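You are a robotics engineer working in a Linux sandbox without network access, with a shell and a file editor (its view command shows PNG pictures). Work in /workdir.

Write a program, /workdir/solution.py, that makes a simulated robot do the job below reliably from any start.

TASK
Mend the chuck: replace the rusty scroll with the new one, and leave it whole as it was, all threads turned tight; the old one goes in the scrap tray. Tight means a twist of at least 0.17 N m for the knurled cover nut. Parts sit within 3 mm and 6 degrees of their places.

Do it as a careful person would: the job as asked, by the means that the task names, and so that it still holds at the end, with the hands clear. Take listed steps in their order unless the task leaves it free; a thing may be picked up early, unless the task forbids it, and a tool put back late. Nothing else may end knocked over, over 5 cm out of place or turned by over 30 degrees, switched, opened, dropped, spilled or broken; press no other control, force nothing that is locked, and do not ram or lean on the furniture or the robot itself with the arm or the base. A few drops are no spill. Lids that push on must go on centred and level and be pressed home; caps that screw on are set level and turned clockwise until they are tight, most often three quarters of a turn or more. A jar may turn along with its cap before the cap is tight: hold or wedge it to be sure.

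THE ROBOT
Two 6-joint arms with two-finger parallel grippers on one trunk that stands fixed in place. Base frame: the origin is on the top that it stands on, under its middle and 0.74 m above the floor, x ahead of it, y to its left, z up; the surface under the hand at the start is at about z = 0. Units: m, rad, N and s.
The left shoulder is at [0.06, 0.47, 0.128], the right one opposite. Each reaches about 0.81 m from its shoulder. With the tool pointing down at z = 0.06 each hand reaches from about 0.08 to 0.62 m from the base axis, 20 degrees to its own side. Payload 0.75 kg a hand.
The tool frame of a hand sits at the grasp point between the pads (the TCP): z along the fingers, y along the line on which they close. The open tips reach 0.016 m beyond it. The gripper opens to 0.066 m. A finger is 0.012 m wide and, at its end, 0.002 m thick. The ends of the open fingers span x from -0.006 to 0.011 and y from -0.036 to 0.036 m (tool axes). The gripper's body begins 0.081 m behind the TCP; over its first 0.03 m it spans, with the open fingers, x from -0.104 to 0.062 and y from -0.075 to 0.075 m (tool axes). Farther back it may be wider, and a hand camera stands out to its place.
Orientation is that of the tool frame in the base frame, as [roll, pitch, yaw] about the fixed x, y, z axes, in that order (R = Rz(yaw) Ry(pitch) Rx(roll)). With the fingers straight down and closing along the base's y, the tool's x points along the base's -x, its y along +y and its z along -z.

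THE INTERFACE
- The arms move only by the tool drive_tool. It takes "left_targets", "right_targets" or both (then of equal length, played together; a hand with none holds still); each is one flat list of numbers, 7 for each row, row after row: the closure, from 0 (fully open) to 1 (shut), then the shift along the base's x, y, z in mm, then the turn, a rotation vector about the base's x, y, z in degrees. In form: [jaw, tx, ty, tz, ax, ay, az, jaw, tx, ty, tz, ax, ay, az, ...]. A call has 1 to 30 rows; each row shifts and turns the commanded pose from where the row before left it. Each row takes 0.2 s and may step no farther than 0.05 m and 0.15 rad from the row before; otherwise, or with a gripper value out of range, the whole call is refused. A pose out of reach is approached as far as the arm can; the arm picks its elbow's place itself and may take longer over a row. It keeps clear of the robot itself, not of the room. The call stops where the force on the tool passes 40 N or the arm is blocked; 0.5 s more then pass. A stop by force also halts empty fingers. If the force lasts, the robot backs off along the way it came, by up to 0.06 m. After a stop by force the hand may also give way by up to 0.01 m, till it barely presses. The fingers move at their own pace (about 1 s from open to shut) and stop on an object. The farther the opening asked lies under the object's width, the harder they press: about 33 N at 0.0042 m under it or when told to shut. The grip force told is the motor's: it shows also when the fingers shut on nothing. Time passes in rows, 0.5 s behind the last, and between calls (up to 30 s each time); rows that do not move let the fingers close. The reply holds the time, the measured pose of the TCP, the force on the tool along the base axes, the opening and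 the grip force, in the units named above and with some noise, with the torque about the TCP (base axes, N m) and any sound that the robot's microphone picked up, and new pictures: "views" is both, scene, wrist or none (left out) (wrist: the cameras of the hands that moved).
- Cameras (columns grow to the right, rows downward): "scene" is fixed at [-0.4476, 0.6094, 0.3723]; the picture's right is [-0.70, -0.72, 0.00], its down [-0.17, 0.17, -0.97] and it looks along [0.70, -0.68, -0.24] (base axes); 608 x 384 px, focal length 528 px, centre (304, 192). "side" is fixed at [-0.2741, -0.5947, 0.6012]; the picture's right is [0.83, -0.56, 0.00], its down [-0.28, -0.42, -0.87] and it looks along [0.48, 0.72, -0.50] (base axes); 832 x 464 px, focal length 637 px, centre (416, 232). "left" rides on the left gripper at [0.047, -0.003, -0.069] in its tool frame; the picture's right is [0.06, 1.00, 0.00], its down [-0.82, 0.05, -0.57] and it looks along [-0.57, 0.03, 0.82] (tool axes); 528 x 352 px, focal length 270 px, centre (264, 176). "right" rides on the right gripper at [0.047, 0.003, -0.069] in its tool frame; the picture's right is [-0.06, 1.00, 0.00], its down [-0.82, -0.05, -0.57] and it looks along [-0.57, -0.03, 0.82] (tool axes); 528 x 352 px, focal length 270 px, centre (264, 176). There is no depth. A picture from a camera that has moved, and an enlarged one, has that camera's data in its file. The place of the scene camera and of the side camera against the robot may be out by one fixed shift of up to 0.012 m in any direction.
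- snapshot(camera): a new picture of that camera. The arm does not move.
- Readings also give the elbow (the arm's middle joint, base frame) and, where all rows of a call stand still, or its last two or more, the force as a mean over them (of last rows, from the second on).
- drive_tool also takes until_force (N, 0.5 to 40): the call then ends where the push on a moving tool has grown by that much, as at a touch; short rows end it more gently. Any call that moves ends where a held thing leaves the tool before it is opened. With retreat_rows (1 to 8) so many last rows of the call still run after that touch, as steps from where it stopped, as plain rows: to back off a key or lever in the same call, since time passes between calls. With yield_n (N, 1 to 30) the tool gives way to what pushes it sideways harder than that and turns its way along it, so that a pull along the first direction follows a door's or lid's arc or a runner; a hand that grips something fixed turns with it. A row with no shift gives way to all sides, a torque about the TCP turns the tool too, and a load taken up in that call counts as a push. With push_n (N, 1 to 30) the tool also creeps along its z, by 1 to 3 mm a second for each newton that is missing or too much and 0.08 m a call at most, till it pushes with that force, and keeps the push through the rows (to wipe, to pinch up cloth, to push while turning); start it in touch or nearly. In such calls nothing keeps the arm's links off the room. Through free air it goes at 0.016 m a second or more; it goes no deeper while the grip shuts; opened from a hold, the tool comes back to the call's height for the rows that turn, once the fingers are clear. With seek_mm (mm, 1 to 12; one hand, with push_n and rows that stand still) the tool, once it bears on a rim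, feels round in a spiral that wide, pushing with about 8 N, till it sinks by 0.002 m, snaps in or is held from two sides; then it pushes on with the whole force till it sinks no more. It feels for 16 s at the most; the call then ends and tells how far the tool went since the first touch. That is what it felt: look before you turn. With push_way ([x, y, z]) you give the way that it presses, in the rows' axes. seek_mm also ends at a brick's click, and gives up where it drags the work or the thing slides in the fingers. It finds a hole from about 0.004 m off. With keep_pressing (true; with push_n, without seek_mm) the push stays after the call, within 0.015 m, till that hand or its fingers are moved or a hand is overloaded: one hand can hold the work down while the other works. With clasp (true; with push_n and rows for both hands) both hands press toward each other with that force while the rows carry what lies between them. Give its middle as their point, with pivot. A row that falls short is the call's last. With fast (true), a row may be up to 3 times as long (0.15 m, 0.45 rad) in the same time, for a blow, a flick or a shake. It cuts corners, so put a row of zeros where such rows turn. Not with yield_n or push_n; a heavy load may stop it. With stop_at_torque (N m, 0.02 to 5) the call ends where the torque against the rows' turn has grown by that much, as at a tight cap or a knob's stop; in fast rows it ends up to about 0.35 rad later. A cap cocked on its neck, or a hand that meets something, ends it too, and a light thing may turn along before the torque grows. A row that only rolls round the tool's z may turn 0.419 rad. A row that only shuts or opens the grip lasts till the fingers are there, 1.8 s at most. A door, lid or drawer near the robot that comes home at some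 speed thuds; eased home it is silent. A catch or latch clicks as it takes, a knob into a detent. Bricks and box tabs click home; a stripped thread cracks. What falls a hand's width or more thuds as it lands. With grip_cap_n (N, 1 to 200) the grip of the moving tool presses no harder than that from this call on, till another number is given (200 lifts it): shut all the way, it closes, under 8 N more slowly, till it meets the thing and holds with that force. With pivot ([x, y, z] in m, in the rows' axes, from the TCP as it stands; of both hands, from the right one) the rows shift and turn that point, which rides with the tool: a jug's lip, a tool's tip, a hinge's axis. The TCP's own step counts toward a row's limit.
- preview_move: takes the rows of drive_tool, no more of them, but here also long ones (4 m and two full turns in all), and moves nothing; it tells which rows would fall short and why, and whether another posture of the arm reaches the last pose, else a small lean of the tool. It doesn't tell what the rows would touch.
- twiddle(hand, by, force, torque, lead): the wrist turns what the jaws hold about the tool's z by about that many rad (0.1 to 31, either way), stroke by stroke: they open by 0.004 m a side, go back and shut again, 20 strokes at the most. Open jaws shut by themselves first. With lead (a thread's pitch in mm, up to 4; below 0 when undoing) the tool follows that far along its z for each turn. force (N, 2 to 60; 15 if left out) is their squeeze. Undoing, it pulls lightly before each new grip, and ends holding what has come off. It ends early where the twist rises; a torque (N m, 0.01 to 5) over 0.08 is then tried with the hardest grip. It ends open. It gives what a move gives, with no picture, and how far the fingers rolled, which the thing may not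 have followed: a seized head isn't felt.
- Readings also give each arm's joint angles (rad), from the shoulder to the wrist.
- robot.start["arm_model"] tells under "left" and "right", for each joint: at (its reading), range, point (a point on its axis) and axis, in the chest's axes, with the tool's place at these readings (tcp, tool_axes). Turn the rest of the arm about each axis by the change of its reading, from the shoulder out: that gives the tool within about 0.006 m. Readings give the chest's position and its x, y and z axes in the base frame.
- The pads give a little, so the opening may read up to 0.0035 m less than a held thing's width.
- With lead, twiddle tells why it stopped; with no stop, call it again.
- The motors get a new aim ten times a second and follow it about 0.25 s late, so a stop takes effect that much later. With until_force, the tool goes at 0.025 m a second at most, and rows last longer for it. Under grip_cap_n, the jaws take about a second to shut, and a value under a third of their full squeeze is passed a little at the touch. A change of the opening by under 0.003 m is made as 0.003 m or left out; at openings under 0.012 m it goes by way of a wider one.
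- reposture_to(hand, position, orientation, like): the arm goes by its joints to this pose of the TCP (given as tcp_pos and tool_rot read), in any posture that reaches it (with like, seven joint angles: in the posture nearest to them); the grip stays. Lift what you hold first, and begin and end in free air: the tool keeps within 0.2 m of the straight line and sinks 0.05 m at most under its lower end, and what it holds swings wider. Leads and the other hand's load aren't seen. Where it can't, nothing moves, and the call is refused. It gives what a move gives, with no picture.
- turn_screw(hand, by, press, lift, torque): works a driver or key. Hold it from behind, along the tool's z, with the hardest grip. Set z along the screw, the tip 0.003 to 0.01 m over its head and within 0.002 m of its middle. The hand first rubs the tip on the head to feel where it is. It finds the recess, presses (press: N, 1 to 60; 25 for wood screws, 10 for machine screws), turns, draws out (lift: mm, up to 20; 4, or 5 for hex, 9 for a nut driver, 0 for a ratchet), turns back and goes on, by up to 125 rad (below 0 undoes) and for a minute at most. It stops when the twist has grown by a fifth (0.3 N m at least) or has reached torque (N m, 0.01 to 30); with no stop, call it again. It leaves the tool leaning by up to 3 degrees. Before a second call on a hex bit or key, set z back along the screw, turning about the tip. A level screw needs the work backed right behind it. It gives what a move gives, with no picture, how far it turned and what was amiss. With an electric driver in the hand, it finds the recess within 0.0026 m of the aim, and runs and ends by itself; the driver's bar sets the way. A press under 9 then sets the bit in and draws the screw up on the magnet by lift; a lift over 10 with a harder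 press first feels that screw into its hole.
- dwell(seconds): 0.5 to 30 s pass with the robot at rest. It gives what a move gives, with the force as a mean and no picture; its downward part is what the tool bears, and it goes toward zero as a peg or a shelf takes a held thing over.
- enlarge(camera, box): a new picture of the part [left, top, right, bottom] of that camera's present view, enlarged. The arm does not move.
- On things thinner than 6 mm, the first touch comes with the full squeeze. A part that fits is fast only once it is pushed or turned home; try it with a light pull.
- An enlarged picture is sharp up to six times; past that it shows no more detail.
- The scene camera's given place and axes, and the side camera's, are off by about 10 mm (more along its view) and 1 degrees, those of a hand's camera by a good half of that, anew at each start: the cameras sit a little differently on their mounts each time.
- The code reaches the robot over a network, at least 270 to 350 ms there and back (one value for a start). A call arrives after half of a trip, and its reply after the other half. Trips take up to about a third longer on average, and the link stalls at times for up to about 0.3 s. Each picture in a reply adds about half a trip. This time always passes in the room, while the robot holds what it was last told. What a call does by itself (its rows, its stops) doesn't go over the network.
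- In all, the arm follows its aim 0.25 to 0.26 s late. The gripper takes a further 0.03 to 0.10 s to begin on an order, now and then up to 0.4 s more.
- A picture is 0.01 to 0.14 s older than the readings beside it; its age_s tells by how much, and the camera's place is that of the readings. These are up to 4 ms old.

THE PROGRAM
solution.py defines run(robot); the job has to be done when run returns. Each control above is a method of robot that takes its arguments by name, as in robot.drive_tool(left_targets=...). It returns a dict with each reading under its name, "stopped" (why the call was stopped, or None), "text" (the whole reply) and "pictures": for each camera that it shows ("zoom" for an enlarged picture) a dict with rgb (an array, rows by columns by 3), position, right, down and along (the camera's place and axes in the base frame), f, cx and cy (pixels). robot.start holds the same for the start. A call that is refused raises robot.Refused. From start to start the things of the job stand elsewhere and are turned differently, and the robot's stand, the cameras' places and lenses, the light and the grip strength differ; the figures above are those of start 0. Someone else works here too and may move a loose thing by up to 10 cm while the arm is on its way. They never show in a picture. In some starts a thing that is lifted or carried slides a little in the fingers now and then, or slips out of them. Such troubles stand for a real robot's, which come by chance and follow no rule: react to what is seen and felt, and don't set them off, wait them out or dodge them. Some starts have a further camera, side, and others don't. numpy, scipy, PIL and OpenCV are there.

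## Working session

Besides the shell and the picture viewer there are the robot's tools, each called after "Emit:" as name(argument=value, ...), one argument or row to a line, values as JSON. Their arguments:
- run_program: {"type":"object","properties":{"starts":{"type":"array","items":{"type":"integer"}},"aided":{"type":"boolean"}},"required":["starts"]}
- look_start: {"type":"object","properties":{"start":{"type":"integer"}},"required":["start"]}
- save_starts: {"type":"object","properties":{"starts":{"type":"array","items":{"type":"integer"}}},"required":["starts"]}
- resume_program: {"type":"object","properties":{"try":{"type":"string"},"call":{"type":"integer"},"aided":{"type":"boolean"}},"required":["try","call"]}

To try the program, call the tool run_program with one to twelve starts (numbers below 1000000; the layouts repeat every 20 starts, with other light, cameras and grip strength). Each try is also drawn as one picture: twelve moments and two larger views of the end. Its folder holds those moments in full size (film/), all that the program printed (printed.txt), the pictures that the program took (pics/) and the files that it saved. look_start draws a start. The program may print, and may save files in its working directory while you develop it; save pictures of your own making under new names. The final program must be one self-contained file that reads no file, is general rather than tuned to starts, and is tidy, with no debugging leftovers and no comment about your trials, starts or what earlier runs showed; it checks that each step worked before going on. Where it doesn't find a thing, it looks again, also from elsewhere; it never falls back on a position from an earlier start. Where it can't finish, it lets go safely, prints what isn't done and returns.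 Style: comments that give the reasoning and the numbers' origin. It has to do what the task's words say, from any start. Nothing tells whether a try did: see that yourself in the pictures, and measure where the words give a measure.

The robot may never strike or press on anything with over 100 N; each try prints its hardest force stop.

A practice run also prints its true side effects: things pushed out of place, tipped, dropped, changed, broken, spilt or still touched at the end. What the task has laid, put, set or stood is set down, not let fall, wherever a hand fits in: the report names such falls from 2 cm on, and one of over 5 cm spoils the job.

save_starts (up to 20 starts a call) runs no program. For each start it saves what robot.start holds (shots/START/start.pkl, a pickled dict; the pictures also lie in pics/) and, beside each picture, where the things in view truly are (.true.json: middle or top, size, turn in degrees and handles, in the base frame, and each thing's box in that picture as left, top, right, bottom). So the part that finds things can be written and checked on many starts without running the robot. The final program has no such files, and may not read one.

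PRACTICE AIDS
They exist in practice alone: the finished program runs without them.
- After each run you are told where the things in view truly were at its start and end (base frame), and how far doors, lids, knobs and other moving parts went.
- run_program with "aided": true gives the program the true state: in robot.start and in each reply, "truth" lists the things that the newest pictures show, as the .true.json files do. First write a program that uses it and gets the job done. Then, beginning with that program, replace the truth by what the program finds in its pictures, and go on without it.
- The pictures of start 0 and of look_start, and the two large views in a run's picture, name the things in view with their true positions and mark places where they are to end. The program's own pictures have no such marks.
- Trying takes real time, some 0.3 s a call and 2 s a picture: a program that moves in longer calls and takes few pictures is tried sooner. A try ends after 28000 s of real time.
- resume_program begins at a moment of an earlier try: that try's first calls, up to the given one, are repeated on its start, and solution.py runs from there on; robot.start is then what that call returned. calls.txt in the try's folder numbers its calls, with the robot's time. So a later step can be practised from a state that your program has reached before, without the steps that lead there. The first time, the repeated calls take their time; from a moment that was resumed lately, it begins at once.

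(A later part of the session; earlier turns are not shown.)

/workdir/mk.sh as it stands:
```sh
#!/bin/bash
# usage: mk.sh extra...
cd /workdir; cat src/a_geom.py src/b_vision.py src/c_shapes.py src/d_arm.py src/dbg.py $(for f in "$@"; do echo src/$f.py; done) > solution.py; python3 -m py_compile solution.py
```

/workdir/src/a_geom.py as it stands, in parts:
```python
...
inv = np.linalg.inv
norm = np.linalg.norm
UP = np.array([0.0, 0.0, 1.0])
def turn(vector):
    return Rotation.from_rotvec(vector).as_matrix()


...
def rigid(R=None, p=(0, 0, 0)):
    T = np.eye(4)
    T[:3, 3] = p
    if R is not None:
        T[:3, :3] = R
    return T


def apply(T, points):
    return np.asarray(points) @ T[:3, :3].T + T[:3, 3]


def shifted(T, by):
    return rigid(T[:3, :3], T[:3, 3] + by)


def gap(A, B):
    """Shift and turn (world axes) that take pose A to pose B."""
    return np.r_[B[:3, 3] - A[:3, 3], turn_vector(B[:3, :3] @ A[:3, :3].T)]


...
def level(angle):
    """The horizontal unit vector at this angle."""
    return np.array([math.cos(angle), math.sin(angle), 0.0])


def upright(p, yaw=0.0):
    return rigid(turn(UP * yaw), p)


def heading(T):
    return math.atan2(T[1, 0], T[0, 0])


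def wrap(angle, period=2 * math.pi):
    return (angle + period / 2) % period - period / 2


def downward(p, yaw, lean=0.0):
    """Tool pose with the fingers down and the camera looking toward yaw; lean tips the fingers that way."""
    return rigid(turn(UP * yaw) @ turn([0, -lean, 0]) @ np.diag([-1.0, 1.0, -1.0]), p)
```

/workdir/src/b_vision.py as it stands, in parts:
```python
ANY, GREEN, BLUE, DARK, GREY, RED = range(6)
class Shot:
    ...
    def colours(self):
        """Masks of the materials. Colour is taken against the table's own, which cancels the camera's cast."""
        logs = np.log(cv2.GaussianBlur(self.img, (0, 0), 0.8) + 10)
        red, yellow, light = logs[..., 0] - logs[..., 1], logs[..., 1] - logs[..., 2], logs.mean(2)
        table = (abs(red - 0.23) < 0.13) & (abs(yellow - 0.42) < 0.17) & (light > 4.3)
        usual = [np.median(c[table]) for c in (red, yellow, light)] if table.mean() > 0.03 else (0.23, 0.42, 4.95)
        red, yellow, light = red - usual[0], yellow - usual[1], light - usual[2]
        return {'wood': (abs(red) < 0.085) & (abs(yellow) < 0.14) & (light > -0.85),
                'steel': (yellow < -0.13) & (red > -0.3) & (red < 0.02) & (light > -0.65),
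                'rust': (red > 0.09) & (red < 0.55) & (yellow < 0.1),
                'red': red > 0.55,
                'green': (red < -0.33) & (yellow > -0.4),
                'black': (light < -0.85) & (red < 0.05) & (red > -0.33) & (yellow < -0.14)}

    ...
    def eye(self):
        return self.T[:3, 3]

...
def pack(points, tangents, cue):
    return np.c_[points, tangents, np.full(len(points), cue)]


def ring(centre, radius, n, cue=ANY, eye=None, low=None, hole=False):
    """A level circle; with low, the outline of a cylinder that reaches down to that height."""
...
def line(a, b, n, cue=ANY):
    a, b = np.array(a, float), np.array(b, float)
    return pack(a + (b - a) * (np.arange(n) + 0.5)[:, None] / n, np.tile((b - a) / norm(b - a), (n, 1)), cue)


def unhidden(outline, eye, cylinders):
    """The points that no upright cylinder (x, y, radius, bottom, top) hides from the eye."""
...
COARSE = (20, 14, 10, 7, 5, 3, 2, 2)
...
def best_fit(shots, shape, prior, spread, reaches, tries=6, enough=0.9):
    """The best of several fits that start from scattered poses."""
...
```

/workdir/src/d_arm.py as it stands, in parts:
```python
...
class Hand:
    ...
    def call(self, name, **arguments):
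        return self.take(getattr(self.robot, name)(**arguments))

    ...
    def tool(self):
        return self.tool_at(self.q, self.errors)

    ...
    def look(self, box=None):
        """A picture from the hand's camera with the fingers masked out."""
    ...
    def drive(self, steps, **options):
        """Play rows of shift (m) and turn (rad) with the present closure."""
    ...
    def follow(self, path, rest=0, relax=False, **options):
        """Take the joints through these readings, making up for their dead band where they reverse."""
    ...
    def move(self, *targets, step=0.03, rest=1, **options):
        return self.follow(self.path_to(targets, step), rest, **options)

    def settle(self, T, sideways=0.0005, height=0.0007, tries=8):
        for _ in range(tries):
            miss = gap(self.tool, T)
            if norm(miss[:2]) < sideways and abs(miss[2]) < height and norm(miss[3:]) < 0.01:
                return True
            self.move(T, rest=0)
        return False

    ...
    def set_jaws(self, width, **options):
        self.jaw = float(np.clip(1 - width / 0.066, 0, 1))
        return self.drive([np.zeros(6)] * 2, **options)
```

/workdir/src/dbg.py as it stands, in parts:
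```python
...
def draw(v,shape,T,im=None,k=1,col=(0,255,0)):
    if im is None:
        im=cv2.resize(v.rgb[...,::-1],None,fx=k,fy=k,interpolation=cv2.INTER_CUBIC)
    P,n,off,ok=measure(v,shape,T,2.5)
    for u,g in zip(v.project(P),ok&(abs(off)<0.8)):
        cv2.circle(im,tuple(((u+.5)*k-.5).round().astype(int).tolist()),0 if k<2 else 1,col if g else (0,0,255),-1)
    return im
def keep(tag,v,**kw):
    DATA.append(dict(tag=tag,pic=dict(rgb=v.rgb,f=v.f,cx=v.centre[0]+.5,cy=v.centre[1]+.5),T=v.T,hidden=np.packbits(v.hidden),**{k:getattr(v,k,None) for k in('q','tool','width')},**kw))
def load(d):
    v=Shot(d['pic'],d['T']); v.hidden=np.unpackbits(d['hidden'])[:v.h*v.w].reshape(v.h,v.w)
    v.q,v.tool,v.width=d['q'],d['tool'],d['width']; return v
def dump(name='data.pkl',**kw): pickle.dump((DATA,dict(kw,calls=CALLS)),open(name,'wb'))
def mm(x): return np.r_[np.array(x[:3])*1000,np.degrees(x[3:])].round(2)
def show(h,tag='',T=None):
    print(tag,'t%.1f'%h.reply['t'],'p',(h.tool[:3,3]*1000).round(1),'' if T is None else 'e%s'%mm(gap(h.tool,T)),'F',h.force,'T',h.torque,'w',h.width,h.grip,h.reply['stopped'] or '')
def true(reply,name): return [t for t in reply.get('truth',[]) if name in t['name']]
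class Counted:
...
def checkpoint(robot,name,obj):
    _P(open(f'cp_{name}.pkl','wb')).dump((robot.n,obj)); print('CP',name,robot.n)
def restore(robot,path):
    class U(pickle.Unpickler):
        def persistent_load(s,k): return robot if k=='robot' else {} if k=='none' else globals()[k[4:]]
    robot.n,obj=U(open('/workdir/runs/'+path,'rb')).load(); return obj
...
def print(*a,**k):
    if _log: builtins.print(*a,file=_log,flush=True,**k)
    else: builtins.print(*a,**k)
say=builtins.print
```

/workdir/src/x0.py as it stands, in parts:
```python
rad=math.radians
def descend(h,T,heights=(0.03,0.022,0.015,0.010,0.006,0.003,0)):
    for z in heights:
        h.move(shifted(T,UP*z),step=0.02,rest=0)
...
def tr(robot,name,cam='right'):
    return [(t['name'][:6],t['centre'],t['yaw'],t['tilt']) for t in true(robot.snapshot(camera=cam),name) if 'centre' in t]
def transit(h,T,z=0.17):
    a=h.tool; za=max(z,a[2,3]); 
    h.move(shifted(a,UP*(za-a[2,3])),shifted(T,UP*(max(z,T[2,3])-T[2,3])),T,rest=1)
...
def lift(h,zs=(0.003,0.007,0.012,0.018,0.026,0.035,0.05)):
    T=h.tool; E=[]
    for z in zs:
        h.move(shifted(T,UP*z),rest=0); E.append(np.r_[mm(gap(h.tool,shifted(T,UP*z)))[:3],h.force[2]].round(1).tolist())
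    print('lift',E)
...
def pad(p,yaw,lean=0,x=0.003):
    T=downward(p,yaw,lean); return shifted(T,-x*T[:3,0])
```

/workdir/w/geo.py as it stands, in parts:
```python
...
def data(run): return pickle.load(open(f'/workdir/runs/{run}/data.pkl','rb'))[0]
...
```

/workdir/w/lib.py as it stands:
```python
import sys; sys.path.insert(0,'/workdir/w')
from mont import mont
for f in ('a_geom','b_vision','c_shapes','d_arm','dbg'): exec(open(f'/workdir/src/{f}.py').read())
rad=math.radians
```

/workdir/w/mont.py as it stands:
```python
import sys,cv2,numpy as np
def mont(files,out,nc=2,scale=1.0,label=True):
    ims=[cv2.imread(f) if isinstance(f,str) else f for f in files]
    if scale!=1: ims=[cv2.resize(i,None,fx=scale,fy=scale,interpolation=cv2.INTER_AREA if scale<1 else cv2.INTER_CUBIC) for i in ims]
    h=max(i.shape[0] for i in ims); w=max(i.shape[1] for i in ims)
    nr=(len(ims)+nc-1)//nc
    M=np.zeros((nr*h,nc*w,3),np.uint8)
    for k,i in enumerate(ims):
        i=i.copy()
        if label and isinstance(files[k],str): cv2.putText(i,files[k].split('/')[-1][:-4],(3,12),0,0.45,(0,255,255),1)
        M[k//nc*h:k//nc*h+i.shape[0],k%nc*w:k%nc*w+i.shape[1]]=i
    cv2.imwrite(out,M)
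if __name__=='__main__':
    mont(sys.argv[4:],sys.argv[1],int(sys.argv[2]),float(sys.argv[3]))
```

View /workdir/w/a.png

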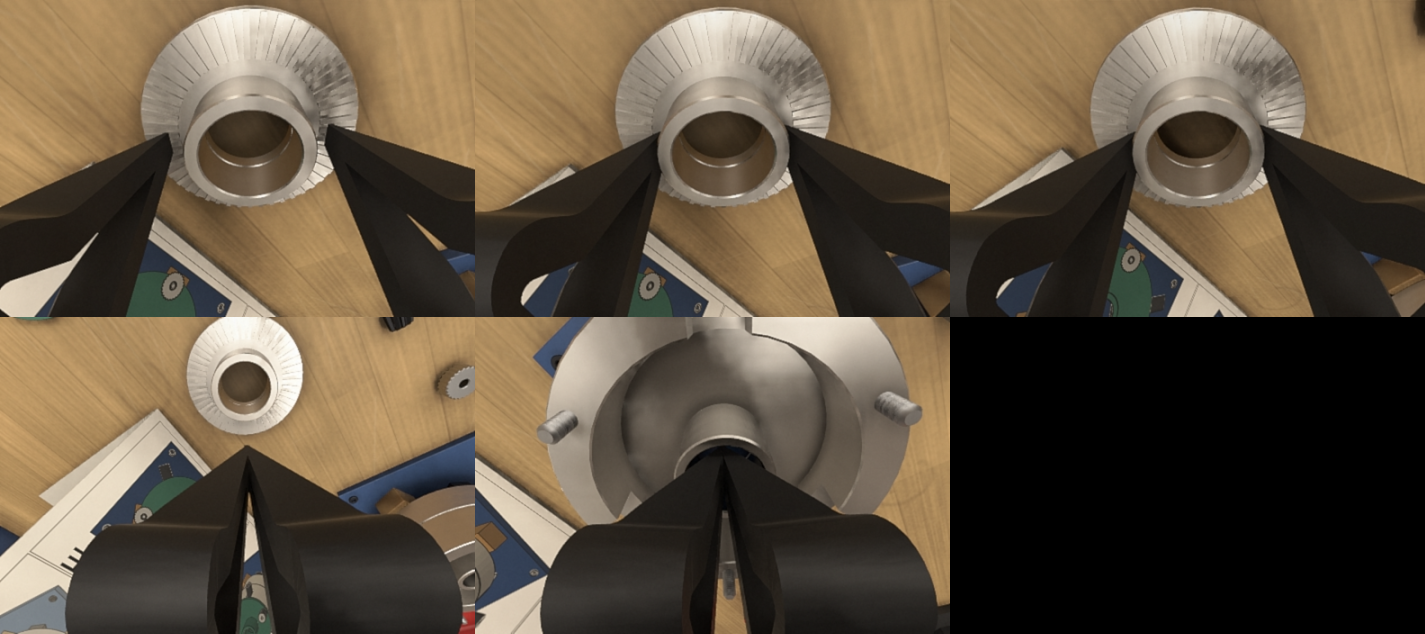

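```bash
cd /workdir && cat > src/c_shapes.py <<'EOF'


STUD_ANGLES = np.radians([60, 180, 300])
SLOT_ANGLES = np.radians([0, 120, 240])
STUDS = [0.0555 * level(a) for a in STUD_ANGLES]
RIM, STUD_TOP = 0.0878, 0.1015


def plate_outline(eye):
    corners = [np.array([0.0752 * x, 0.0853 * y, 0]) for x, y in ((1, 1), (-1, 1), (-1, -1), (1, -1))]
    sides = []
    for a, b in zip(corners, corners[1:] + corners[:1]):
        z = UP * (0.0017 if (eye - a) @ (a + b) > 0 else 0.0071)
        sides.append(line(a + z, b + z, 24, BLUE))
    return unhidden(np.vstack(sides), eye, [(0, 0, 0.064, 0.02, 0.087)])


def closed_chuck(nuts=(0, 1, 2)):
    def shape(eye):
        parts = [ring(UP * 0.092, 0.06235, 110, GREEN, eye, 0.0891), ring(UP * 0.1118, 0.02083, 30),
                 ring(UP * 0.1118, 0.0149, 40), plate_outline(eye)]
        parts += [ring(STUDS[i] + UP * 0.1079, 0.00325, 14, DARK) for i in nuts]
        solids = [(*STUDS[i][:2], 0.013, 0.092, 0.1075) for i in nuts]
        solids += [(0, 0, 0.0205, 0.092, 0.1115), (0, 0, 0.0615, 0.087, 0.0915)]
        return unhidden(np.vstack(parts), eye, solids)
    return shape


def open_chuck(eye):
    rim = np.vstack([ring(UP * RIM, 0.06245, 90), ring(UP * RIM, 0.048, 72, hole=True)])
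    parts = [ring(UP * 0.0872, 0.0149, 30, DARK), ring(UP * 0.0872, 0.0191, 30), plate_outline(eye)]
    for a in SLOT_ANGLES:
        along, across = level(a), level(a + np.pi / 2)
        rim = rim[(abs(rim[:, :3] @ across) > 0.011) | (rim[:, :3] @ along < 0)]
        parts += [line(*[r * along + s * across + UP * RIM for r in (0.05, 0.06)], 8) for s in (0.0084, -0.0084)]
    parts += [ring(s + UP * STUD_TOP, 0.0019, 8) for s in STUDS]
    return unhidden(np.vstack(parts + [rim]), eye, [(*s[:2], 0.003, RIM, 0.098) for s in STUDS])


def scroll_outline(eye):
    rings = [ring(UP * 0.009, 0.04736, 90), ring(UP * 0.03046, 0.02485, 48), ring(UP * 0.03014, 0.01968, 48, hole=True)]
    return unhidden(np.vstack(rings), eye, [(0, 0, 0.0245, 0.01, 0.03)])


def cover_outline(eye):
    rings = [ring(UP * 0.004, 0.06235, 110, GREEN, eye, 0.0011), ring(UP * 0.0238, 0.02083, 30),
             ring(UP * 0.0238, 0.0149, 40)] + [ring(s + UP * 0.004, 0.00368, 14, hole=True) for s in STUDS]
    return unhidden(np.vstack(rings), eye, [(0, 0, 0.0205, 0.004, 0.0235)])


def nut_outline(eye):
    return np.vstack([ring(UP * 0.01576, 0.01205, 72, GREY), ring(UP * 0.0157, 0.00334, 32, DARK)])


def frustum(eye, z0, r0, z1, r1, cap, n):
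    """Silhouette of a dark cone stump round z: its two flanks and the end that is turned toward cap."""
    slope = (r0 - r1) / (z1 - z0)
    end = ring(UP * z1, r1, 28) if cap > 0 else ring(UP * z0, r0, 28)
    out = np.cross(end[:, 3:6], UP) + UP * slope
    edge = (((eye - end[:, :3]) * out).sum(1) > 0) != ((eye - end[:, :3])[:, 2] * cap > 0)
    parts, outward = [end[edge]], [out[edge] + UP * cap]
    half = math.acos(np.clip((r0 - slope * (eye[2] - z0)) / max(norm(eye[:2]), 1e-6), -1, 1))
    for side in (1, -1):
        w = level(math.atan2(eye[1], eye[0]) + side * half)
        parts.append(line(r0 * w + UP * z0, r1 * w + UP * z1, n))
        outward.append(np.tile(w + UP * slope, (n, 1)))
    P, T = np.vstack(parts)[:, :3], np.vstack(parts)[:, 3:6]
    return pack(P, T * np.sign((np.cross(P - eye, T) * np.vstack(outward)).sum(1))[:, None], DARK)


def pinion_outline(eye):
    shaft = unhidden(frustum(eye, -0.026, 0.0078, 0.01, 0.0078, -1, 22), eye, [(0, 0, 0.0092, 0.0105, 0.018)])
    return np.vstack([shaft, frustum(eye, 0.01, 0.0099, 0.026, 0.00717, 1, 10)])


FINGER = np.array([[-0.01217, 0.00292, -0.014], [-0.00127, -0.00012, 0.016], [0.00856, -0.00012, 0.016],
                   [0.00856, 0.00197, 0.016], [0.01453, 0.01515, -0.014]])


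def finger_outline(width):
    parts = []
    for side in (1, -1):
        corners = (FINGER + [0, width / 2, 0]) * [1, side, 1]
        for i, n in ((0, 30), (1, 14), (3, 30)):
            a, b = corners[i], corners[i + 1]
            a, b = a + (b - a) * 0.05, b + (a - b) * 0.05
            parts.append(line(a, b, n, DARK) if side < 0 else line(b, a, n, DARK))
    outline = np.vstack(parts)
    return lambda eye: outline
EOF
sed -i 's/else (0.23, 0.42, 4.95)/else (0.19, 0.34, 4.9)/; s/table = (abs(red - 0.23) < 0.13) & (abs(yellow - 0.42) < 0.17)/table = (abs(red - 0.19) < 0.13) \& (abs(yellow - 0.36) < 0.17)/' src/b_vision.py; grep -n "0.19" src/b_vision.py
cat > src/x10.py <<'EOF'
def held_fit(R,shape,rel,tag,spread=(.003,.003,.005,.08,.08,.1)):
    v=R.look(); f=best_fit([v],shape,R.tool@rel,np.array(spread),COARSE); keep(tag,v,fit=f.T)
    new=inv(R.tool)@f.T; print(tag,'%.2f'%f.score,f.points,'moved',mm(gap(R.tool@rel,f.T)))
    return new,v,f
def grab(robot,R,name,dz,w,yaw):
    for i in range(4):
        t=[t for t in true(robot.snapshot(camera='right'),name) if 'centre' in t]
        t=min(t,key=lambda t:norm(np.array(t['centre'])-R.tool[:3,3])); p=np.array(t['centre'])*[1,1,0]
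        R.set_jaws(w); T=pad(p+UP*dz,yaw); transit(R,shifted(T,UP*0.04),0.1); descend(R,T); R.set_jaws(0); rel=inv(R.tool)@upright(p,rad(t['yaw']))
        lift(R,(.004,.01,.02,.03)); R.call('dwell',seconds=3)
        if R.grip>10 and R.width>0.01: return rel
        say('slip'); R.set_jaws(w); R.move(shifted(T,UP*0.1))
def run(robot):
    robot=Counted(robot); R,L,C=restore(robot,'017_start0/cp_empty.pkl'); c=C[:3,3]
    for _ in range(3):
        R.set_jaws(0.066); transit(R,downward([.262,-.243,.12],rad(60)),0.15)
        rel=grab(robot,R,'new scroll',0.031,0.066,rad(60))
        rel,v,f=held_fit(R,scroll_outline,rel,'held')
        T=pad(c+UP*0.14,rad(60)); R.move(shifted(R.tool,UP*(0.14-R.tool[2,3])))
        if R.grip>10 and R.width>0.01: break
    R.move(T)
    checkpoint(robot,'over',(R,L,C,rel))
    for off in ((0,0),(0.001,0),(0,-0.002),(-0.002,0.002),(0,0)):
        rel,v,f=held_fit(R,scroll_outline,rel,'held')
        want=upright(c+[*off,RIM+0.004],heading(R.tool@rel))@inv(rel); R.move(shifted(want,UP*0.01)); R.settle(want,0.0004,0.0015)
        rel,v,f=held_fit(R,scroll_outline,rel,'hover')
        say('off',off,'start',mm(gap(upright(c+UP*RIM,heading(f.T)),f.T)),tr(robot,'new sc')); t0=R.reply['t']
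        r=R.drive([np.zeros(6)]*10,push_n=10,seek_mm=4); say('  ','%.0fs'%(r['t']-t0),r['stopped'],r['text'][:0],R.force,R.grip); print(r['text'])
        rel,v,f=held_fit(R,scroll_outline,rel,'down'); say('   end',mm(gap(upright(c+UP*0.0555,heading(f.T)),f.T)),tr(robot,'new sc'))
        if R.grip<10: break
        for z in range(10):
            if R.tool[2,3]>0.128 or R.force[2]<-25: break
            R.move(shifted(R.tool,UP*0.008),rest=0)
    dump()
EOF
./mk.sh x0 x10
```

```text
29:        table = (abs(red - 0.19) < 0.13) & (abs(yellow - 0.36) < 0.17) & (light > 4.3)
30:        usual = [np.median(c[table]) for c in (red, yellow, light)] if table.mean() > 0.03 else (0.19, 0.34, 4.9)
```

Emit:
resume_program(
  try="017_start0",
  call=533,
  aided=true,
)

```text
start 0: the program ran to its end; ended at 1024 s after 127 calls; force stops 0; side effects: sc scroll is still touched; picture: runs/022_start0/film.png
truly, at the start (base frame, m): new scroll middle [0.262, -0.243, 0.016], turned 164.0 degrees; green back cover middle [0.17, 0.0, 0.1], turned -90.0 degrees; bevel pinion middle [0.226, 0.0, 0.077], turned 89.0 degrees; bevel pinion middle [0.142, 0.049, 0.077], turned -150.0 degrees; bevel pinion middle [0.142, -0.049, 0.077], turned 151.0 degrees; knurled cover nut middle [0.198, -0.048, 0.1], turned -90.0 degrees; knurled cover nut middle [0.198, 0.048, 0.1], turned -90.0 degrees; knurled cover nut middle [0.114, 0.0, 0.1], turned -90.0 degrees; scrap top [0.2, 0.28, 0.004], turned -90.0 degrees; leaflet middle [0.44, -0.061, 0.133], turned -91.0 degrees; scrap tray middle [0.2, 0.28, 0.016], turned -90.0 degrees
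truly, at the end (base frame, m): new scroll middle [0.169, -0.007, 0.117], turned 167.0 degrees; green back cover middle [0.333, -0.421, 0.012], turned -119.0 degrees; bevel pinion middle [0.0, -0.223, 0.009], turned 11.0 degrees; bevel pinion middle [0.07, -0.222, 0.009], turned 10.0 degrees; bevel pinion middle [0.148, -0.241, 0.009], turned 174.0 degrees; knurled cover nut middle [0.031, -0.152, 0.008], turned 67.0 degrees; knurled cover nut middle [0.076, -0.152, 0.008], turned 61.0 degrees; knurled cover nut middle [0.121, -0.149, 0.008], turned 51.0 degrees; rusty scroll middle [0.22, -0.579, 0.016], turned -150.0 degrees; scrap top [0.2, 0.28, 0.004], turned -90.0 degrees; leaflet middle [0.44, -0.061, 0.133], turned -91.0 degrees; scrap tray middle [0.2, 0.28, 0.016], turned -90.0 degrees; box of nitrile gloves middle [0.53, 0.48, 0.033], turned -85.0 degrees
off (0, 0) start [-0.27 -0.34  3.5   0.09  0.02 -0.  ] [('new sc', [0.17, -0.001, 0.106], 164.0, 0)]
   21s None  [ 1.96 -0.29  4.03] 32.7
   end [ 0.21  0.77 -0.52 -0.24 -1.43  0.  ] [('new sc', [0.17, 0.0, 0.071], 164.0, 0)]
off (0.001, 0) start [ 0.43 -0.93  4.19 -0.94  0.15 -0.  ] [('new sc', [0.17, -0.001, 0.107], 164.0, 0)]
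   11s stopped in row 10 (right hand): it sank and bears again, or is held from two sides; the commanded pose is now the measured one  [ 0.61 -0.98  3.2 ] 33.5
   end [ 0.11  1.42 -0.44 -0.45 -0.43 -0.  ] [('new sc', [0.17, 0.0, 0.071], 164.0, 0)]
off (0, -0.002) start [ 1.08 -1.78  2.66 -0.19  0.39  0.  ] [('new sc', [0.171, -0.002, 0.106], 164.0, 0)]
   11s stopped in row 10 (right hand): it sank and bears again, or is held from two sides; the commanded pose is now the measured one  [0.41 1.58 2.41] 33.1
   end [-0.06  0.8  -0.18 -0.81 -0.44 -0.  ] [('new sc', [0.17, 0.0, 0.071], 165.0, 0)]
off (-0.002, 0.002) start [-2.26  1.66  2.78  0.21  0.6  -0.  ] [('new sc', [0.168, 0.003, 0.106], 165.0, 0)]
   17s stopped in row 10 (right hand): it sank and bears again, or is held from two sides; the commanded pose is now the measured one  [-0.38  1.17  3.56] 32.5
   end [ 0.41  0.84  0.15 -1.35 -0.21 -0.01] [('new sc', [0.17, 0.0, 0.071], 166.0, 1)]
off (0, 0) start [0.79 0.11 3.16 0.01 0.15 0.  ] [('new sc', [0.171, 0.0, 0.107], 166.0, 0)]
   12s stopped in row 10 (right hand): it sank and bears again, or is held from two sides; the commanded pose is now the measured one  [1.33 3.11 2.19] 33.5
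   end [-0.16  1.   -0.46  0.39  0.6  -0.  ] [('new sc', [0.17, 0.0, 0.071], 167.0, 0)]
```

```bash
cd /workdir && head -c 3500 runs/022_start0/log.txt; echo; python3 - <<'EOF'
exec(open('/workdir/w/lib.py').read())
D,kw=pickle.load(open('runs/022_start0/data.pkl','rb'))
print([d['tag'] for d in D])
mont([draw(load(d),scroll_outline,d['fit']) for d in D[:6]],'w/a.png',3,0.9)
EOF
```

```text
lift [[1.2, 1.2, 3.9, -8.3], [2.2, 2.3, 2.6, -11.2], [-0.4, -0.0, 0.7, -10.2], [-0.1, 0.7, -0.8, -9.9]]
held 0.72 150 moved [-0.16 -0.04 -0.69  0.22 -0.22  0.  ]
CP over 554
held 0.78 150 moved [-0.08  0.09 -0.09  0.09  0.66 -0.  ]
hover 0.66 149 moved [-0.28 -0.68  0.58  0.17  0.01 -0.  ]
t: 885.1
left_tcp_pos: [0.2178, 0.3531, 0.2824]
left_tool_rot: [-3.134, 0.007, -3.14]
left_ft_force: [0.0, -0.2, 0.3]
left_mean force: [-0.01, 0.05, -0.03]
left_torque: [0.0, 0.01, -0.02]
left_gripper_width: 0.0659
left_gripper_force: 0.0
left_joint angles: [0.635, -0.524, 0.0, 1.878, 0.002, 1.778, 0.635]
left_elbow: [-0.019, 0.5281, 0.4181]
right_tcp_pos: [0.1717, -0.0054, 0.088]
right_tool_rot: [3.077, -0.009, -2.084]
right_ft_force: [-0.2, -5.4, 6.0]
right_mean force: [1.96, -0.29, 4.03]
right_torque: [0.18, -0.13, -0.03]
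right_gripper_width: 0.0495
right_gripper_force: 32.7
right_joint angles: [1.309, 0.464, 0.0, 1.384, 0.066, 1.286, 0.23]
right_elbow: [0.109, -0.2891, 0.3699]
right joints allow a turn about the tool's z of: [2.793, -3.142]
the right tool went since the first touch: [-0.0004, -0.0005, -0.0014]
chest position: [0.0001, 0.0002, 0.1281]
chest axes: [[1.0, 0.0, 0.0], [0.0, 1.0, 0.0], [0.0, 0.0, 1.0]]
down 0.63 143 moved [ 0.11  0.2   1.32 -1.87 -0.55 -0.07]
held 0.80 148 moved [ 0.3   0.9  -0.49  2.24  0.39 -0.04]
hover 0.63 148 moved [-0.34 -0.83  0.56 -0.82 -0.09  0.01]
t: 913.8
left_tcp_pos: [0.2178, 0.3531, 0.2824]
left_tool_rot: [-3.134, 0.007, -3.14]
left_ft_force: [-0.3, 0.7, -0.1]
left_mean force: [0.02, 0.02, -0.02]
left_torque: [-0.01, -0.02, -0.03]
left_gripper_width: 0.0659
left_gripper_force: 0.1
left_joint angles: [0.635, -0.524, 0.0, 1.878, 0.002, 1.778, 0.635]
left_elbow: [-0.019, 0.5281, 0.4181]
right_tcp_pos: [0.1718, -0.0044, 0.088]
right_tool_rot: [3.075, -0.037, -2.079]
right_ft_force: [1.2, 3.8, 2.5]
right_mean force: [0.61, -0.98, 3.2]
right_torque: [0.01, 0.37, 0.09]
right_gripper_width: 0.0495
right_gripper_force: 33.5
right_joint angles: [1.306, 0.487, 0.0, 1.347, 0.075, 1.328, 0.223]
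right_elbow: [0.111, -0.2841, 0.365]
right joints allow a turn about the tool's z of: [2.793, -3.142]
the right tool went since the first touch: [-0.0014, -0.0018, -0.0329]
chest position: [0.0001, 0.0002, 0.1281]
chest axes: [[1.0, 0.0, 0.0], [0.0, 1.0, 0.0], [0.0, 0.0, 1.0]]
stopped in row 10 (right hand): it sank and bears again, or is held from two sides; the commanded pose is now the measured one
down 0.68 146 moved [ 0.13  0.4   0.2  -0.2  -0.12 -0.  ]
held 0.70 149 moved [-0.12 -0.3   0.05  1.09 -0.14  0.01]
hover 0.76 148 moved [ 0.3   0.57 -0.47 -0.01  0.46 -0.  ]
t: 943.8
left_tcp_pos: [0.2178, 0.3531, 0.2824]
left_tool_rot: [-3.134, 0.007, -3.14]
left_ft_force: [0.2, 0.6, -0.3]
left_mean force: [0.01, 0.15, 0.05]
left_torque: [0.01, 0.0, 0.03]
left_gripper_width: 0.0659
left_gripper_force: 0.0
left_joint angles: [0.635, -0.524, 0.0, 1.878, 0.002, 1.778, 0.635]
left_elbow: [-0.019, 0.5281, 0.4181]
right_tcp_pos: [0.1715, -0.0054, 0.0878]
right_tool_rot: [3.07, -0.003, -2.075]
right_ft_force: [-0.3, -2.2, -2.2]
right_mean force: [0.41, 1.58, 2.41]
right_torque: [0.1, -0.26, -0.04]
right_gripper_width: 0.0495
right_gripper_force: 33.1
right_joint angles: [1.306, 0.461, 0.0, 1.391, 0.073, 1.278, 0.218]
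right_elbow: [0.1091, -0.2901, 0.3699]
right joints allow a turn about the tool's z of: [2.793, -3.142]
the right tool went since the first touch: [-0.0019, -0.0011, -0.033]
chest position: [0.0001, 0.0002, 0.1281]
chest ax
['held', 'held', 'hover', 'down', 'held', 'hover', 'down', 'held', 'hover', 'down', 'held', 'hover', 'down', 'held', 'hover', 'down']
```

View /workdir/w/a.png

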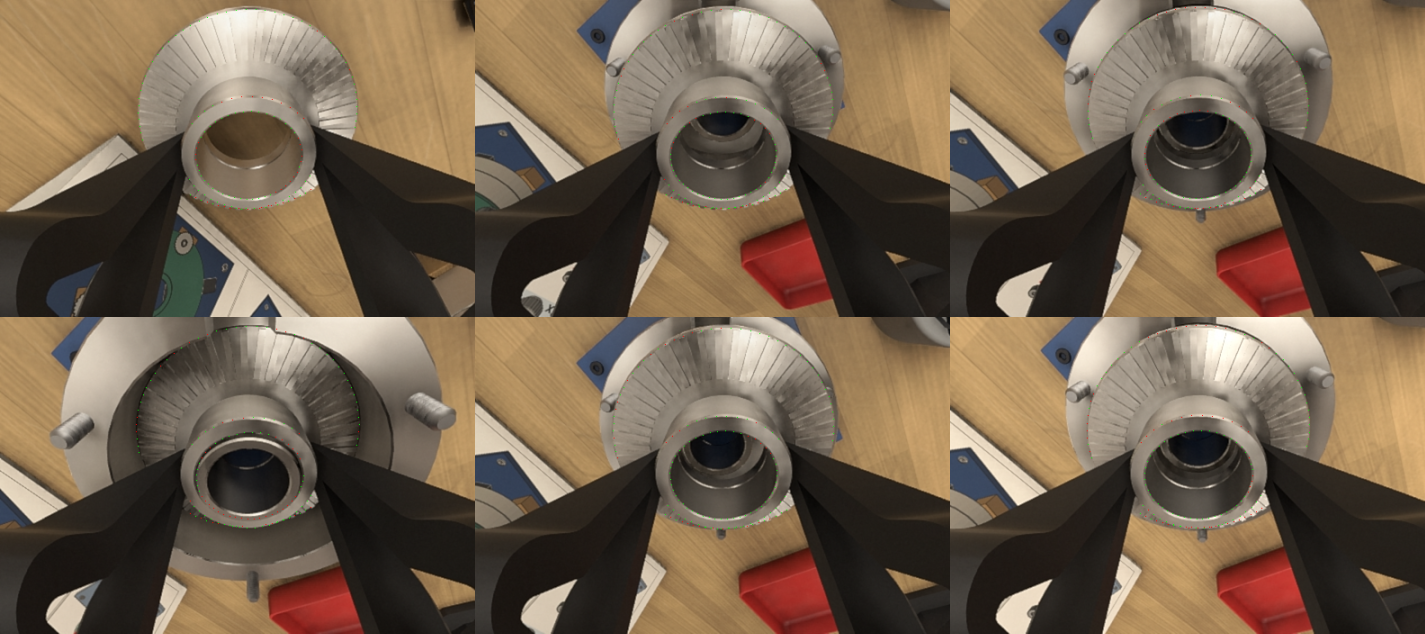

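```bash
cd /workdir && python3 - <<'EOF'
s=open('src/x10.py').read()
open('src/x0b.py','w').write(s[:s.index('def run(')]+'''
def lying(p,yaw,tip=0): return rigid(turn(UP*yaw)@turn([0,np.pi/2-tip,0]),p)
def axis_yaw(T): return math.atan2(T[1,2],T[0,2])
''')
EOF
cat > src/x11.py <<'EOF'
def run(robot):
    robot=Counted(robot); R,L,C,rel=restore(robot,'022_start0/cp_over.pkl'); c=C[:3,3]
    rel,v,f=held_fit(R,scroll_outline,rel,'held')
    want=upright(c+[0,0,RIM+0.004],heading(R.tool@rel))@inv(rel); R.move(shifted(want,UP*0.01)); R.settle(want,0.0004,0.0015)
    R.drive([np.zeros(6)]*10,push_n=10,seek_mm=4); R.set_jaws(0.066); R.move(shifted(R.tool,UP*0.06)); say(tr(robot,'new sc'))
    for k,p in enumerate(([0,-.223,.009],[.07,-.222,.009],[.148,-.241,.009])):
        a=SLOT_ANGLES[k]; P=lying(p,rad(90),rad(3)); R.set_jaws(0.034)
        def grasp(P): return pad(apply(P,[0,0,-0.0185])+UP*0.0095,axis_yaw(P),math.asin(P[2,2]))
        transit(R,shifted(grasp(P),UP*0.04),0.15); v=R.look(); f=best_fit([v],pinion_outline,P,np.array([.005,.005,.001,.02,.02,.1]),COARSE); keep('pin',v,fit=f.T)
        print('pin','%.2f'%f.score,mm(gap(P,f.T))); P=f.T; T=grasp(P)
        descend(R,T); R.set_jaws(0); show(R,'grip',T); rel=inv(R.tool)@P; lift(R,(.004,.01,.03))
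        rel,v,f=held_fit(R,pinion_outline,rel,'pheld')
        seat=lying(c+0.055*level(a)+UP*0.077,a+np.pi)
        def want():
            now=R.tool@rel; A=turn(UP*wrap(axis_yaw(seat)-axis_yaw(now))); z=A@now[:3,2]; A=turn(np.cross(z,seat[:3,2]))@A
            return rigid(A@now[:3,:3],seat[:3,3])@inv(rel)
        transit(R,shifted(want(),UP*0.035),0.15); rel,v,f=held_fit(R,pinion_outline,rel,'pheld')
        T=want(); out=[]
        for z in (.028,.023,.019,.015,.012,.009,.006,.003,0,-.002,-.004):
            R.move(shifted(T,UP*z),rest=0); out.append([z*1000,*mm(gap(T,R.tool))[:3],R.force[2]])
            if R.force[2]>12: break
        print(np.array(out).round(1).T); rel,v,f=held_fit(R,pinion_outline,rel,'pdown'); print(tr(robot,'pinion'))
        R.follow([R.q],relax=True); R.set_jaws(0.034); R.move(shifted(R.tool,UP*0.05)); say(k,tr(robot,'pinion'))
    checkpoint(robot,'pins',(R,L,C))
    P=upright([.333,-.421,0],rad(-29)); R.set_jaws(0.066); T=pad(P[:3,3]+UP*0.023,rad(31)); transit(R,shifted(T,UP*0.05),0.15)
    v=R.look(); f=best_fit([v],cover_outline,P,np.array([.005,.005,.001,.01,.01,.1]),COARSE); keep('cover',v,fit=f.T); print('cover','%.2f'%f.score,mm(gap(P,f.T))); P=f.T
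    T=pad(P[:3,3]+UP*0.023,heading(P)+rad(60)); descend(R,T); R.set_jaws(0); rel=inv(R.tool)@P; lift(R,(.004,.01,.03)); rel,v,f=held_fit(R,cover_outline,rel,'cheld')
    transit(R,upright(c+UP*0.115)@inv(rel),0.15); checkpoint(robot,'cover',(R,L,C,rel))
    for off in ((0,0,0),(0.001,0,0),(0,-0.002,0),(0,0,0.015),(0,0,0.03)):
        rel,v,f=held_fit(R,cover_outline,rel,'cheld')
        want=upright(c+[*off[:2],STUD_TOP+0.004],off[2])@inv(rel); R.move(shifted(want,UP*0.01)); R.settle(want,0.0004,0.0015)
        rel,v,f=held_fit(R,cover_outline,rel,'chover')
        say('off',off,'start',mm(gap(upright(c+UP*STUD_TOP),f.T))); t0=R.reply['t']
        r=R.drive([np.zeros(6)]*10,push_n=10,seek_mm=4); say('  ','%.0fs'%(r['t']-t0),(r['stopped'] or '')[30:70],R.force,R.grip)
        rel,v,f=held_fit(R,cover_outline,rel,'cdown'); say('   end',mm(gap(upright(c+UP*0.088),f.T)),tr(robot,'back cover'))
        if R.grip<10: break
        for z in range(10):
            if R.tool[2,3]>0.135 or R.force[2]<-25: break
            R.move(shifted(R.tool,UP*0.008),rest=0)
    dump()
EOF
./mk.sh x0 x0b x11
```

```text
(no output)
```

Emit:
resume_program(
  try="022_start0",
  call=554,
  aided=true,
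)

```text
start 0: the program ran to its end; ended at 1200 s after 219 calls; force stops 0; side effects: sc cover is still touched; picture: runs/023_start0/film.png
truly, at the start (base frame, m): new scroll middle [0.262, -0.243, 0.016], turned 164.0 degrees; green back cover middle [0.17, 0.0, 0.1], turned -90.0 degrees; bevel pinion middle [0.226, 0.0, 0.077], turned 89.0 degrees; bevel pinion middle [0.142, 0.049, 0.077], turned -150.0 degrees; bevel pinion middle [0.142, -0.049, 0.077], turned 151.0 degrees; knurled cover nut middle [0.198, -0.048, 0.1], turned -90.0 degrees; knurled cover nut middle [0.198, 0.048, 0.1], turned -90.0 degrees; knurled cover nut middle [0.114, 0.0, 0.1], turned -90.0 degrees; scrap top [0.2, 0.28, 0.004], turned -90.0 degrees; leaflet middle [0.44, -0.061, 0.133], turned -91.0 degrees; scrap tray middle [0.2, 0.28, 0.016], turned -90.0 degrees
truly, at the end (base frame, m): new scroll middle [0.17, 0.0, 0.071], turned 164.0 degrees; green back cover middle [0.168, -0.006, 0.129], turned -90.0 degrees; bevel pinion middle [0.225, 0.0, 0.077], turned 93.0 degrees; bevel pinion middle [0.142, 0.048, 0.077], turned -151.0 degrees; bevel pinion middle [0.143, -0.048, 0.077], turned 148.0 degrees; knurled cover nut middle [0.031, -0.152, 0.008], turned 67.0 degrees; knurled cover nut middle [0.076, -0.152, 0.008], turned 61.0 degrees; knurled cover nut middle [0.121, -0.149, 0.008], turned 51.0 degrees; rusty scroll middle [0.22, -0.579, 0.016], turned -150.0 degrees; scrap top [0.2, 0.28, 0.004], turned -90.0 degrees; leaflet middle [0.44, -0.061, 0.133], turned -91.0 degrees; scrap tray middle [0.2, 0.28, 0.016], turned -90.0 degrees; box of nitrile gloves middle [0.53, 0.48, 0.033], turned -85.0 degrees
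[('new sc', [0.17, 0.0, 0.071], 164.0, 0)]
0 [('bevel ', [0.225, 0.0, 0.077], 93.0, 90), ('bevel ', [0.07, -0.222, 0.009], 10.0, 93), ('bevel ', [0.148, -0.241, 0.009], 174.0, 93)]
1 [('bevel ', [0.225, 0.0, 0.077], 93.0, 90), ('bevel ', [0.142, 0.048, 0.077], -151.0, 90), ('bevel ', [0.148, -0.241, 0.009], 174.0, 93)]
2 [('bevel ', [0.225, 0.0, 0.077], 93.0, 90), ('bevel ', [0.142, 0.048, 0.077], -151.0, 90), ('bevel ', [0.143, -0.048, 0.077], 148.0, 90)]
off (0, 0, 0) start [-0.02  0.06  4.19 -0.14  0.06 -0.02]
   11s : it sank and bears again, or is held fr [0.44 2.05 3.87] 32.4
   end [-0.13  0.69  0.19 -0.05 -0.01  1.04] [('green ', [0.17, 0.0, 0.1], -89.0, 0)]
off (0.001, 0, 0) start [ 0.69 -1.01  4.89 -0.12 -0.11  0.25]
   20s  [0.67 0.2  5.64] 32.2
   end [-0.66  1.07 -0.05 -0.09  0.   -0.01] [('green ', [0.169, 0.001, 0.1], -90.0, 0)]
off (0, -0.002, 0) start [ 0.1  -2.21  4.28  0.26 -0.03  0.16]
   19s  [-0.7  -0.44  5.83] 32.5
   end [-0.52  1.12  0.15 -0.07 -0.02  0.36] [('green ', [0.169, 0.001, 0.1], -90.0, 0)]
off (0, 0, 0.015) start [ 0.11 -1.11  0.74 -0.3   0.27  0.89]
   11s : it sank and bears again, or is held fr [-0.32 -0.78  4.74] 33.2
   end [-0.03  1.09  0.03 -0.04  0.01  0.33] [('green ', [0.17, 0.001, 0.1], -90.0, 0)]
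off (0, 0, 0.03) start [ 0.47 -0.71  2.78 -0.24  0.01  1.92]
   12s : it sank and bears again, or is held fr [ 0.02 -1.13  4.89] 32.5
   end [ 0.45  1.4   0.21 -0.    0.03  0.26] [('green ', [0.17, 0.001, 0.1], -90.0, 0)]
```

```bash
cd /workdir && cut -c1-200 runs/023_start0/log.txt | head -60; python3 - <<'EOF'
exec(open('/workdir/w/lib.py').read())
D,kw=pickle.load(open('runs/023_start0/data.pkl','rb'))
print([d['tag'] for d in D])
mont([draw(load(d),pinion_outline if d['tag'][0]=='p' else cover_outline,d['fit']) for d in [D[i] for i in (1,2,3,4,7,8,13,16,17)]],'w/a.png',3,0.9)
EOF
```

```text
held 0.80 150 moved [-0.09  0.07 -0.09  0.07  0.7  -0.01]
pin 0.97 [-1.46  3.19 -0.98 -0.41 -0.    0.11]
grip t910.9 p [   0.2 -236.    17.5] e[-1.65  0.67 -0.64  0.23  0.11  0.04] F [ 1.82 -3.17 12.58] T [-0.29 -0.15  0.09] w 0.0144 33.1 
lift [[0.1, -0.6, 0.5, -4.5], [0.9, -0.1, 0.4, -4.9], [0.8, 0.5, -0.2, -4.9]]
pheld 0.88 56 moved [ 1.75 -0.4   1.34 -1.37 -0.02  0.17]
pheld 0.65 52 moved [ 0.01  0.03  0.36  0.04  1.7  -3.58]
[[28.  23.  19.  15.  12.   9.   6.   3.   0.  -2.  -4. ]
 [ 1.2 -0.3 -0.9 -0.5  1.2  0.5 -0.7 -0.5 -0.4 -0.3 -0.3]
 [-1.1 -1.9 -1.9  0.6  0.7  0.2  0.1  0.5  0.   0.4  0.5]
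 [25.3 19.1 16.4 15.  11.1  7.5  6.9  2.7  0.3 -0.4 -0.6]
 [ 3.   1.4 -0.8 -1.4  1.3 -0.4 -1.2  1.3 -0.5  5.3 11.9]]
pdown 0.56 54 moved [-1.09  0.16 -1.76  0.   -0.08  2.44]
[('bevel ', [0.225, 0.0, 0.077], 95.0, 90), ('bevel ', [0.07, -0.222, 0.009], 10.0, 93), ('bevel ', [0.148, -0.241, 0.009], 174.0, 93)]
pin 0.90 [-0.89  2.03 -1.21 -0.37 -0.   -0.01]
grip t954.1 p [  67.3 -235.1   17.6] e[ 1.81 -0.31 -1.02  0.04  0.03 -0.23] F [-1.16 -3.19 13.28] T [-0.21  0.08  0.  ] w 0.0144 32.9 
lift [[-1.0, 0.7, 0.8, -5.2], [-1.4, 0.3, -0.2, -5.4], [-0.1, 1.1, 0.5, -4.6]]
pheld 0.78 55 moved [-1.76  0.32  1.7  -1.77 -0.01  0.48]
pheld 0.73 55 moved [ 0.05 -0.11  0.12 -0.27 -0.16  0.26]
[[28.  23.  19.  15.  12.   9.   6.   3.   0.  -2.  -4. ]
 [ 0.9  0.7  1.1 -0.6  0.2  0.   0.6  0.4  0.3  0.   0. ]
 [-1.6 -2.8 -0.8 -0.  -0.4 -0.   0.5 -0.6  0.2  0.1  0.2]
 [25.9 18.4 16.3 13.1  8.7  8.8  5.7  0.3  0.3  0.3  0.2]
 [ 2.8  1.4 -0.5  0.8  0.4 -0.8 -0.4  1.2  1.3  0.8 10.5]]
pdown 0.63 54 moved [ 0.09  0.41  0.41 -0.13 -0.07 -1.24]
[('bevel ', [0.225, 0.0, 0.077], 93.0, 90), ('bevel ', [0.142, 0.048, 0.077], -146.0, 91), ('bevel ', [0.148, -0.241, 0.009], 174.0, 93)]
pin 0.98 [-0.8   1.68 -0.77 -0.33  0.02 -2.11]
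grip t999.7 p [ 144.  -254.4   17.3] e[ 2.63 -0.39 -0.32 -0.09 -0.17 -0.07] F [-3.43 -1.5   9.77] T [-0.07  0.07 -0.06] w 0.0144 33.0 
lift [[-0.9, 1.7, 1.7, -5.3], [-0.7, -0.1, -1.0, -5.0], [0.4, 0.1, 0.3, -3.9]]
pheld 0.85 52 moved [-2.79 -0.42  1.26 -1.61  0.06 -0.04]
pheld 0.62 45 moved [-0.97 -1.04  2.52  0.53 -0.29  3.7 ]
[[28.  23.  19.  15.  12.   9.   6.   3.   0.  -2. ]
 [-2.  -0.8  0.2  0.2 -0.3 -0.4 -0.5 -1.  -1.1 -1. ]
 [ 0.  -0.8 -0.2  0.9  1.   1.1  0.6 -0.3 -0.3 -0.2]
 [26.8 22.5 18.2 15.9 11.2  8.8  6.4  2.8  2.7  2.6]
 [ 0.6  2.2  2.1  4.   1.5  3.5  2.8  3.8  8.9 16. ]]
pdown 0.69 51 moved [ 0.4  -0.15 -0.57 -2.28  1.39 -3.68]
[('bevel ', [0.225, 0.0, 0.077], 93.0, 90), ('bevel ', [0.142, 0.048, 0.077], -151.0, 90), ('bevel ', [0.142, -0.048, 0.077], 145.0, 91)]
CP pins 669
cover 0.92 [-2.91 -0.61 -1.02  0.33  0.47 -0.04]
lift [[2.9, 0.3, 3.6, -8.5], [3.5, 0.3, 2.5, -8.6], [0.1, -0.5, -1.0, -9.3]]
cheld 0.91 157 moved [ 0.33  0.98 -0.48  0.24 -0.6   0.52]
CP cover 685
cheld 0.85 157 moved [ 0.01  0.01 -0.02 -0.09 -0.03 -0.18]
chover 0.87 157 moved [-0.01 -0.01 -0.01 -0.01 -0.    0.09]
cdown 0.85 157 moved [-0.14 -0.43  0.32 -1.98  0.61  1.15]
cheld 0.91 158 moved [ 0.04  0.1   0.    0.23 -0.11 -0.16]
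chover 0.90 158 moved [-0.02 -0.02 -0.01  0.01 -0.02  0.01]
cdown 0.84 156 moved [-0.21 -0.28  1.43 -0.66  0.81  1.23]
cheld 0.92 156 moved [ 0.05  0.07 -0.01  0.35 -0.18  0.05]
chover 0.92 156 moved [ 0.    0.02 -0.   -0.04 -0.    0.05]
cdown 0.82 157 moved [ 0.06  0.1   0.27 -0.66  0.46 -0.06]
cheld 0.91 157 moved [ 0.02  0.04 -0.01  0.15 -0.12 -0.25]
chover 0.91 157 moved [ 0.01 -0.02 -0.01  0.02 -0.01  0.1 ]
cdown 0.87 157 moved [-0.07 -0.22 -0.31 -1.04  0.36 -0.22]
cheld 0.94 157 moved [ 0.02  0.06 -0.02  0.11 -0.04 -0.02]
chover 0.92 157 moved [ 0.02 -0.04  0.01  0.04  0.04  0.07]
cdown 0.89 157 moved [-0.22 -0.32  0.   -1.06  0.39  0.65]
['held', 'pin', 'pheld', 'pheld', 'pdown', 'pin', 'pheld', 'pheld', 'pdown', 'pin', 'pheld', 'pheld', 'pdown', 'cover', 'cheld', 'cheld', 'chover', 'cdown', 'cheld', 'chover', 'cdown', 'cheld', 'chover', 'cdown', 'cheld', 'chover', 'cdown', 'cheld', 'chover', 'cdown']
```

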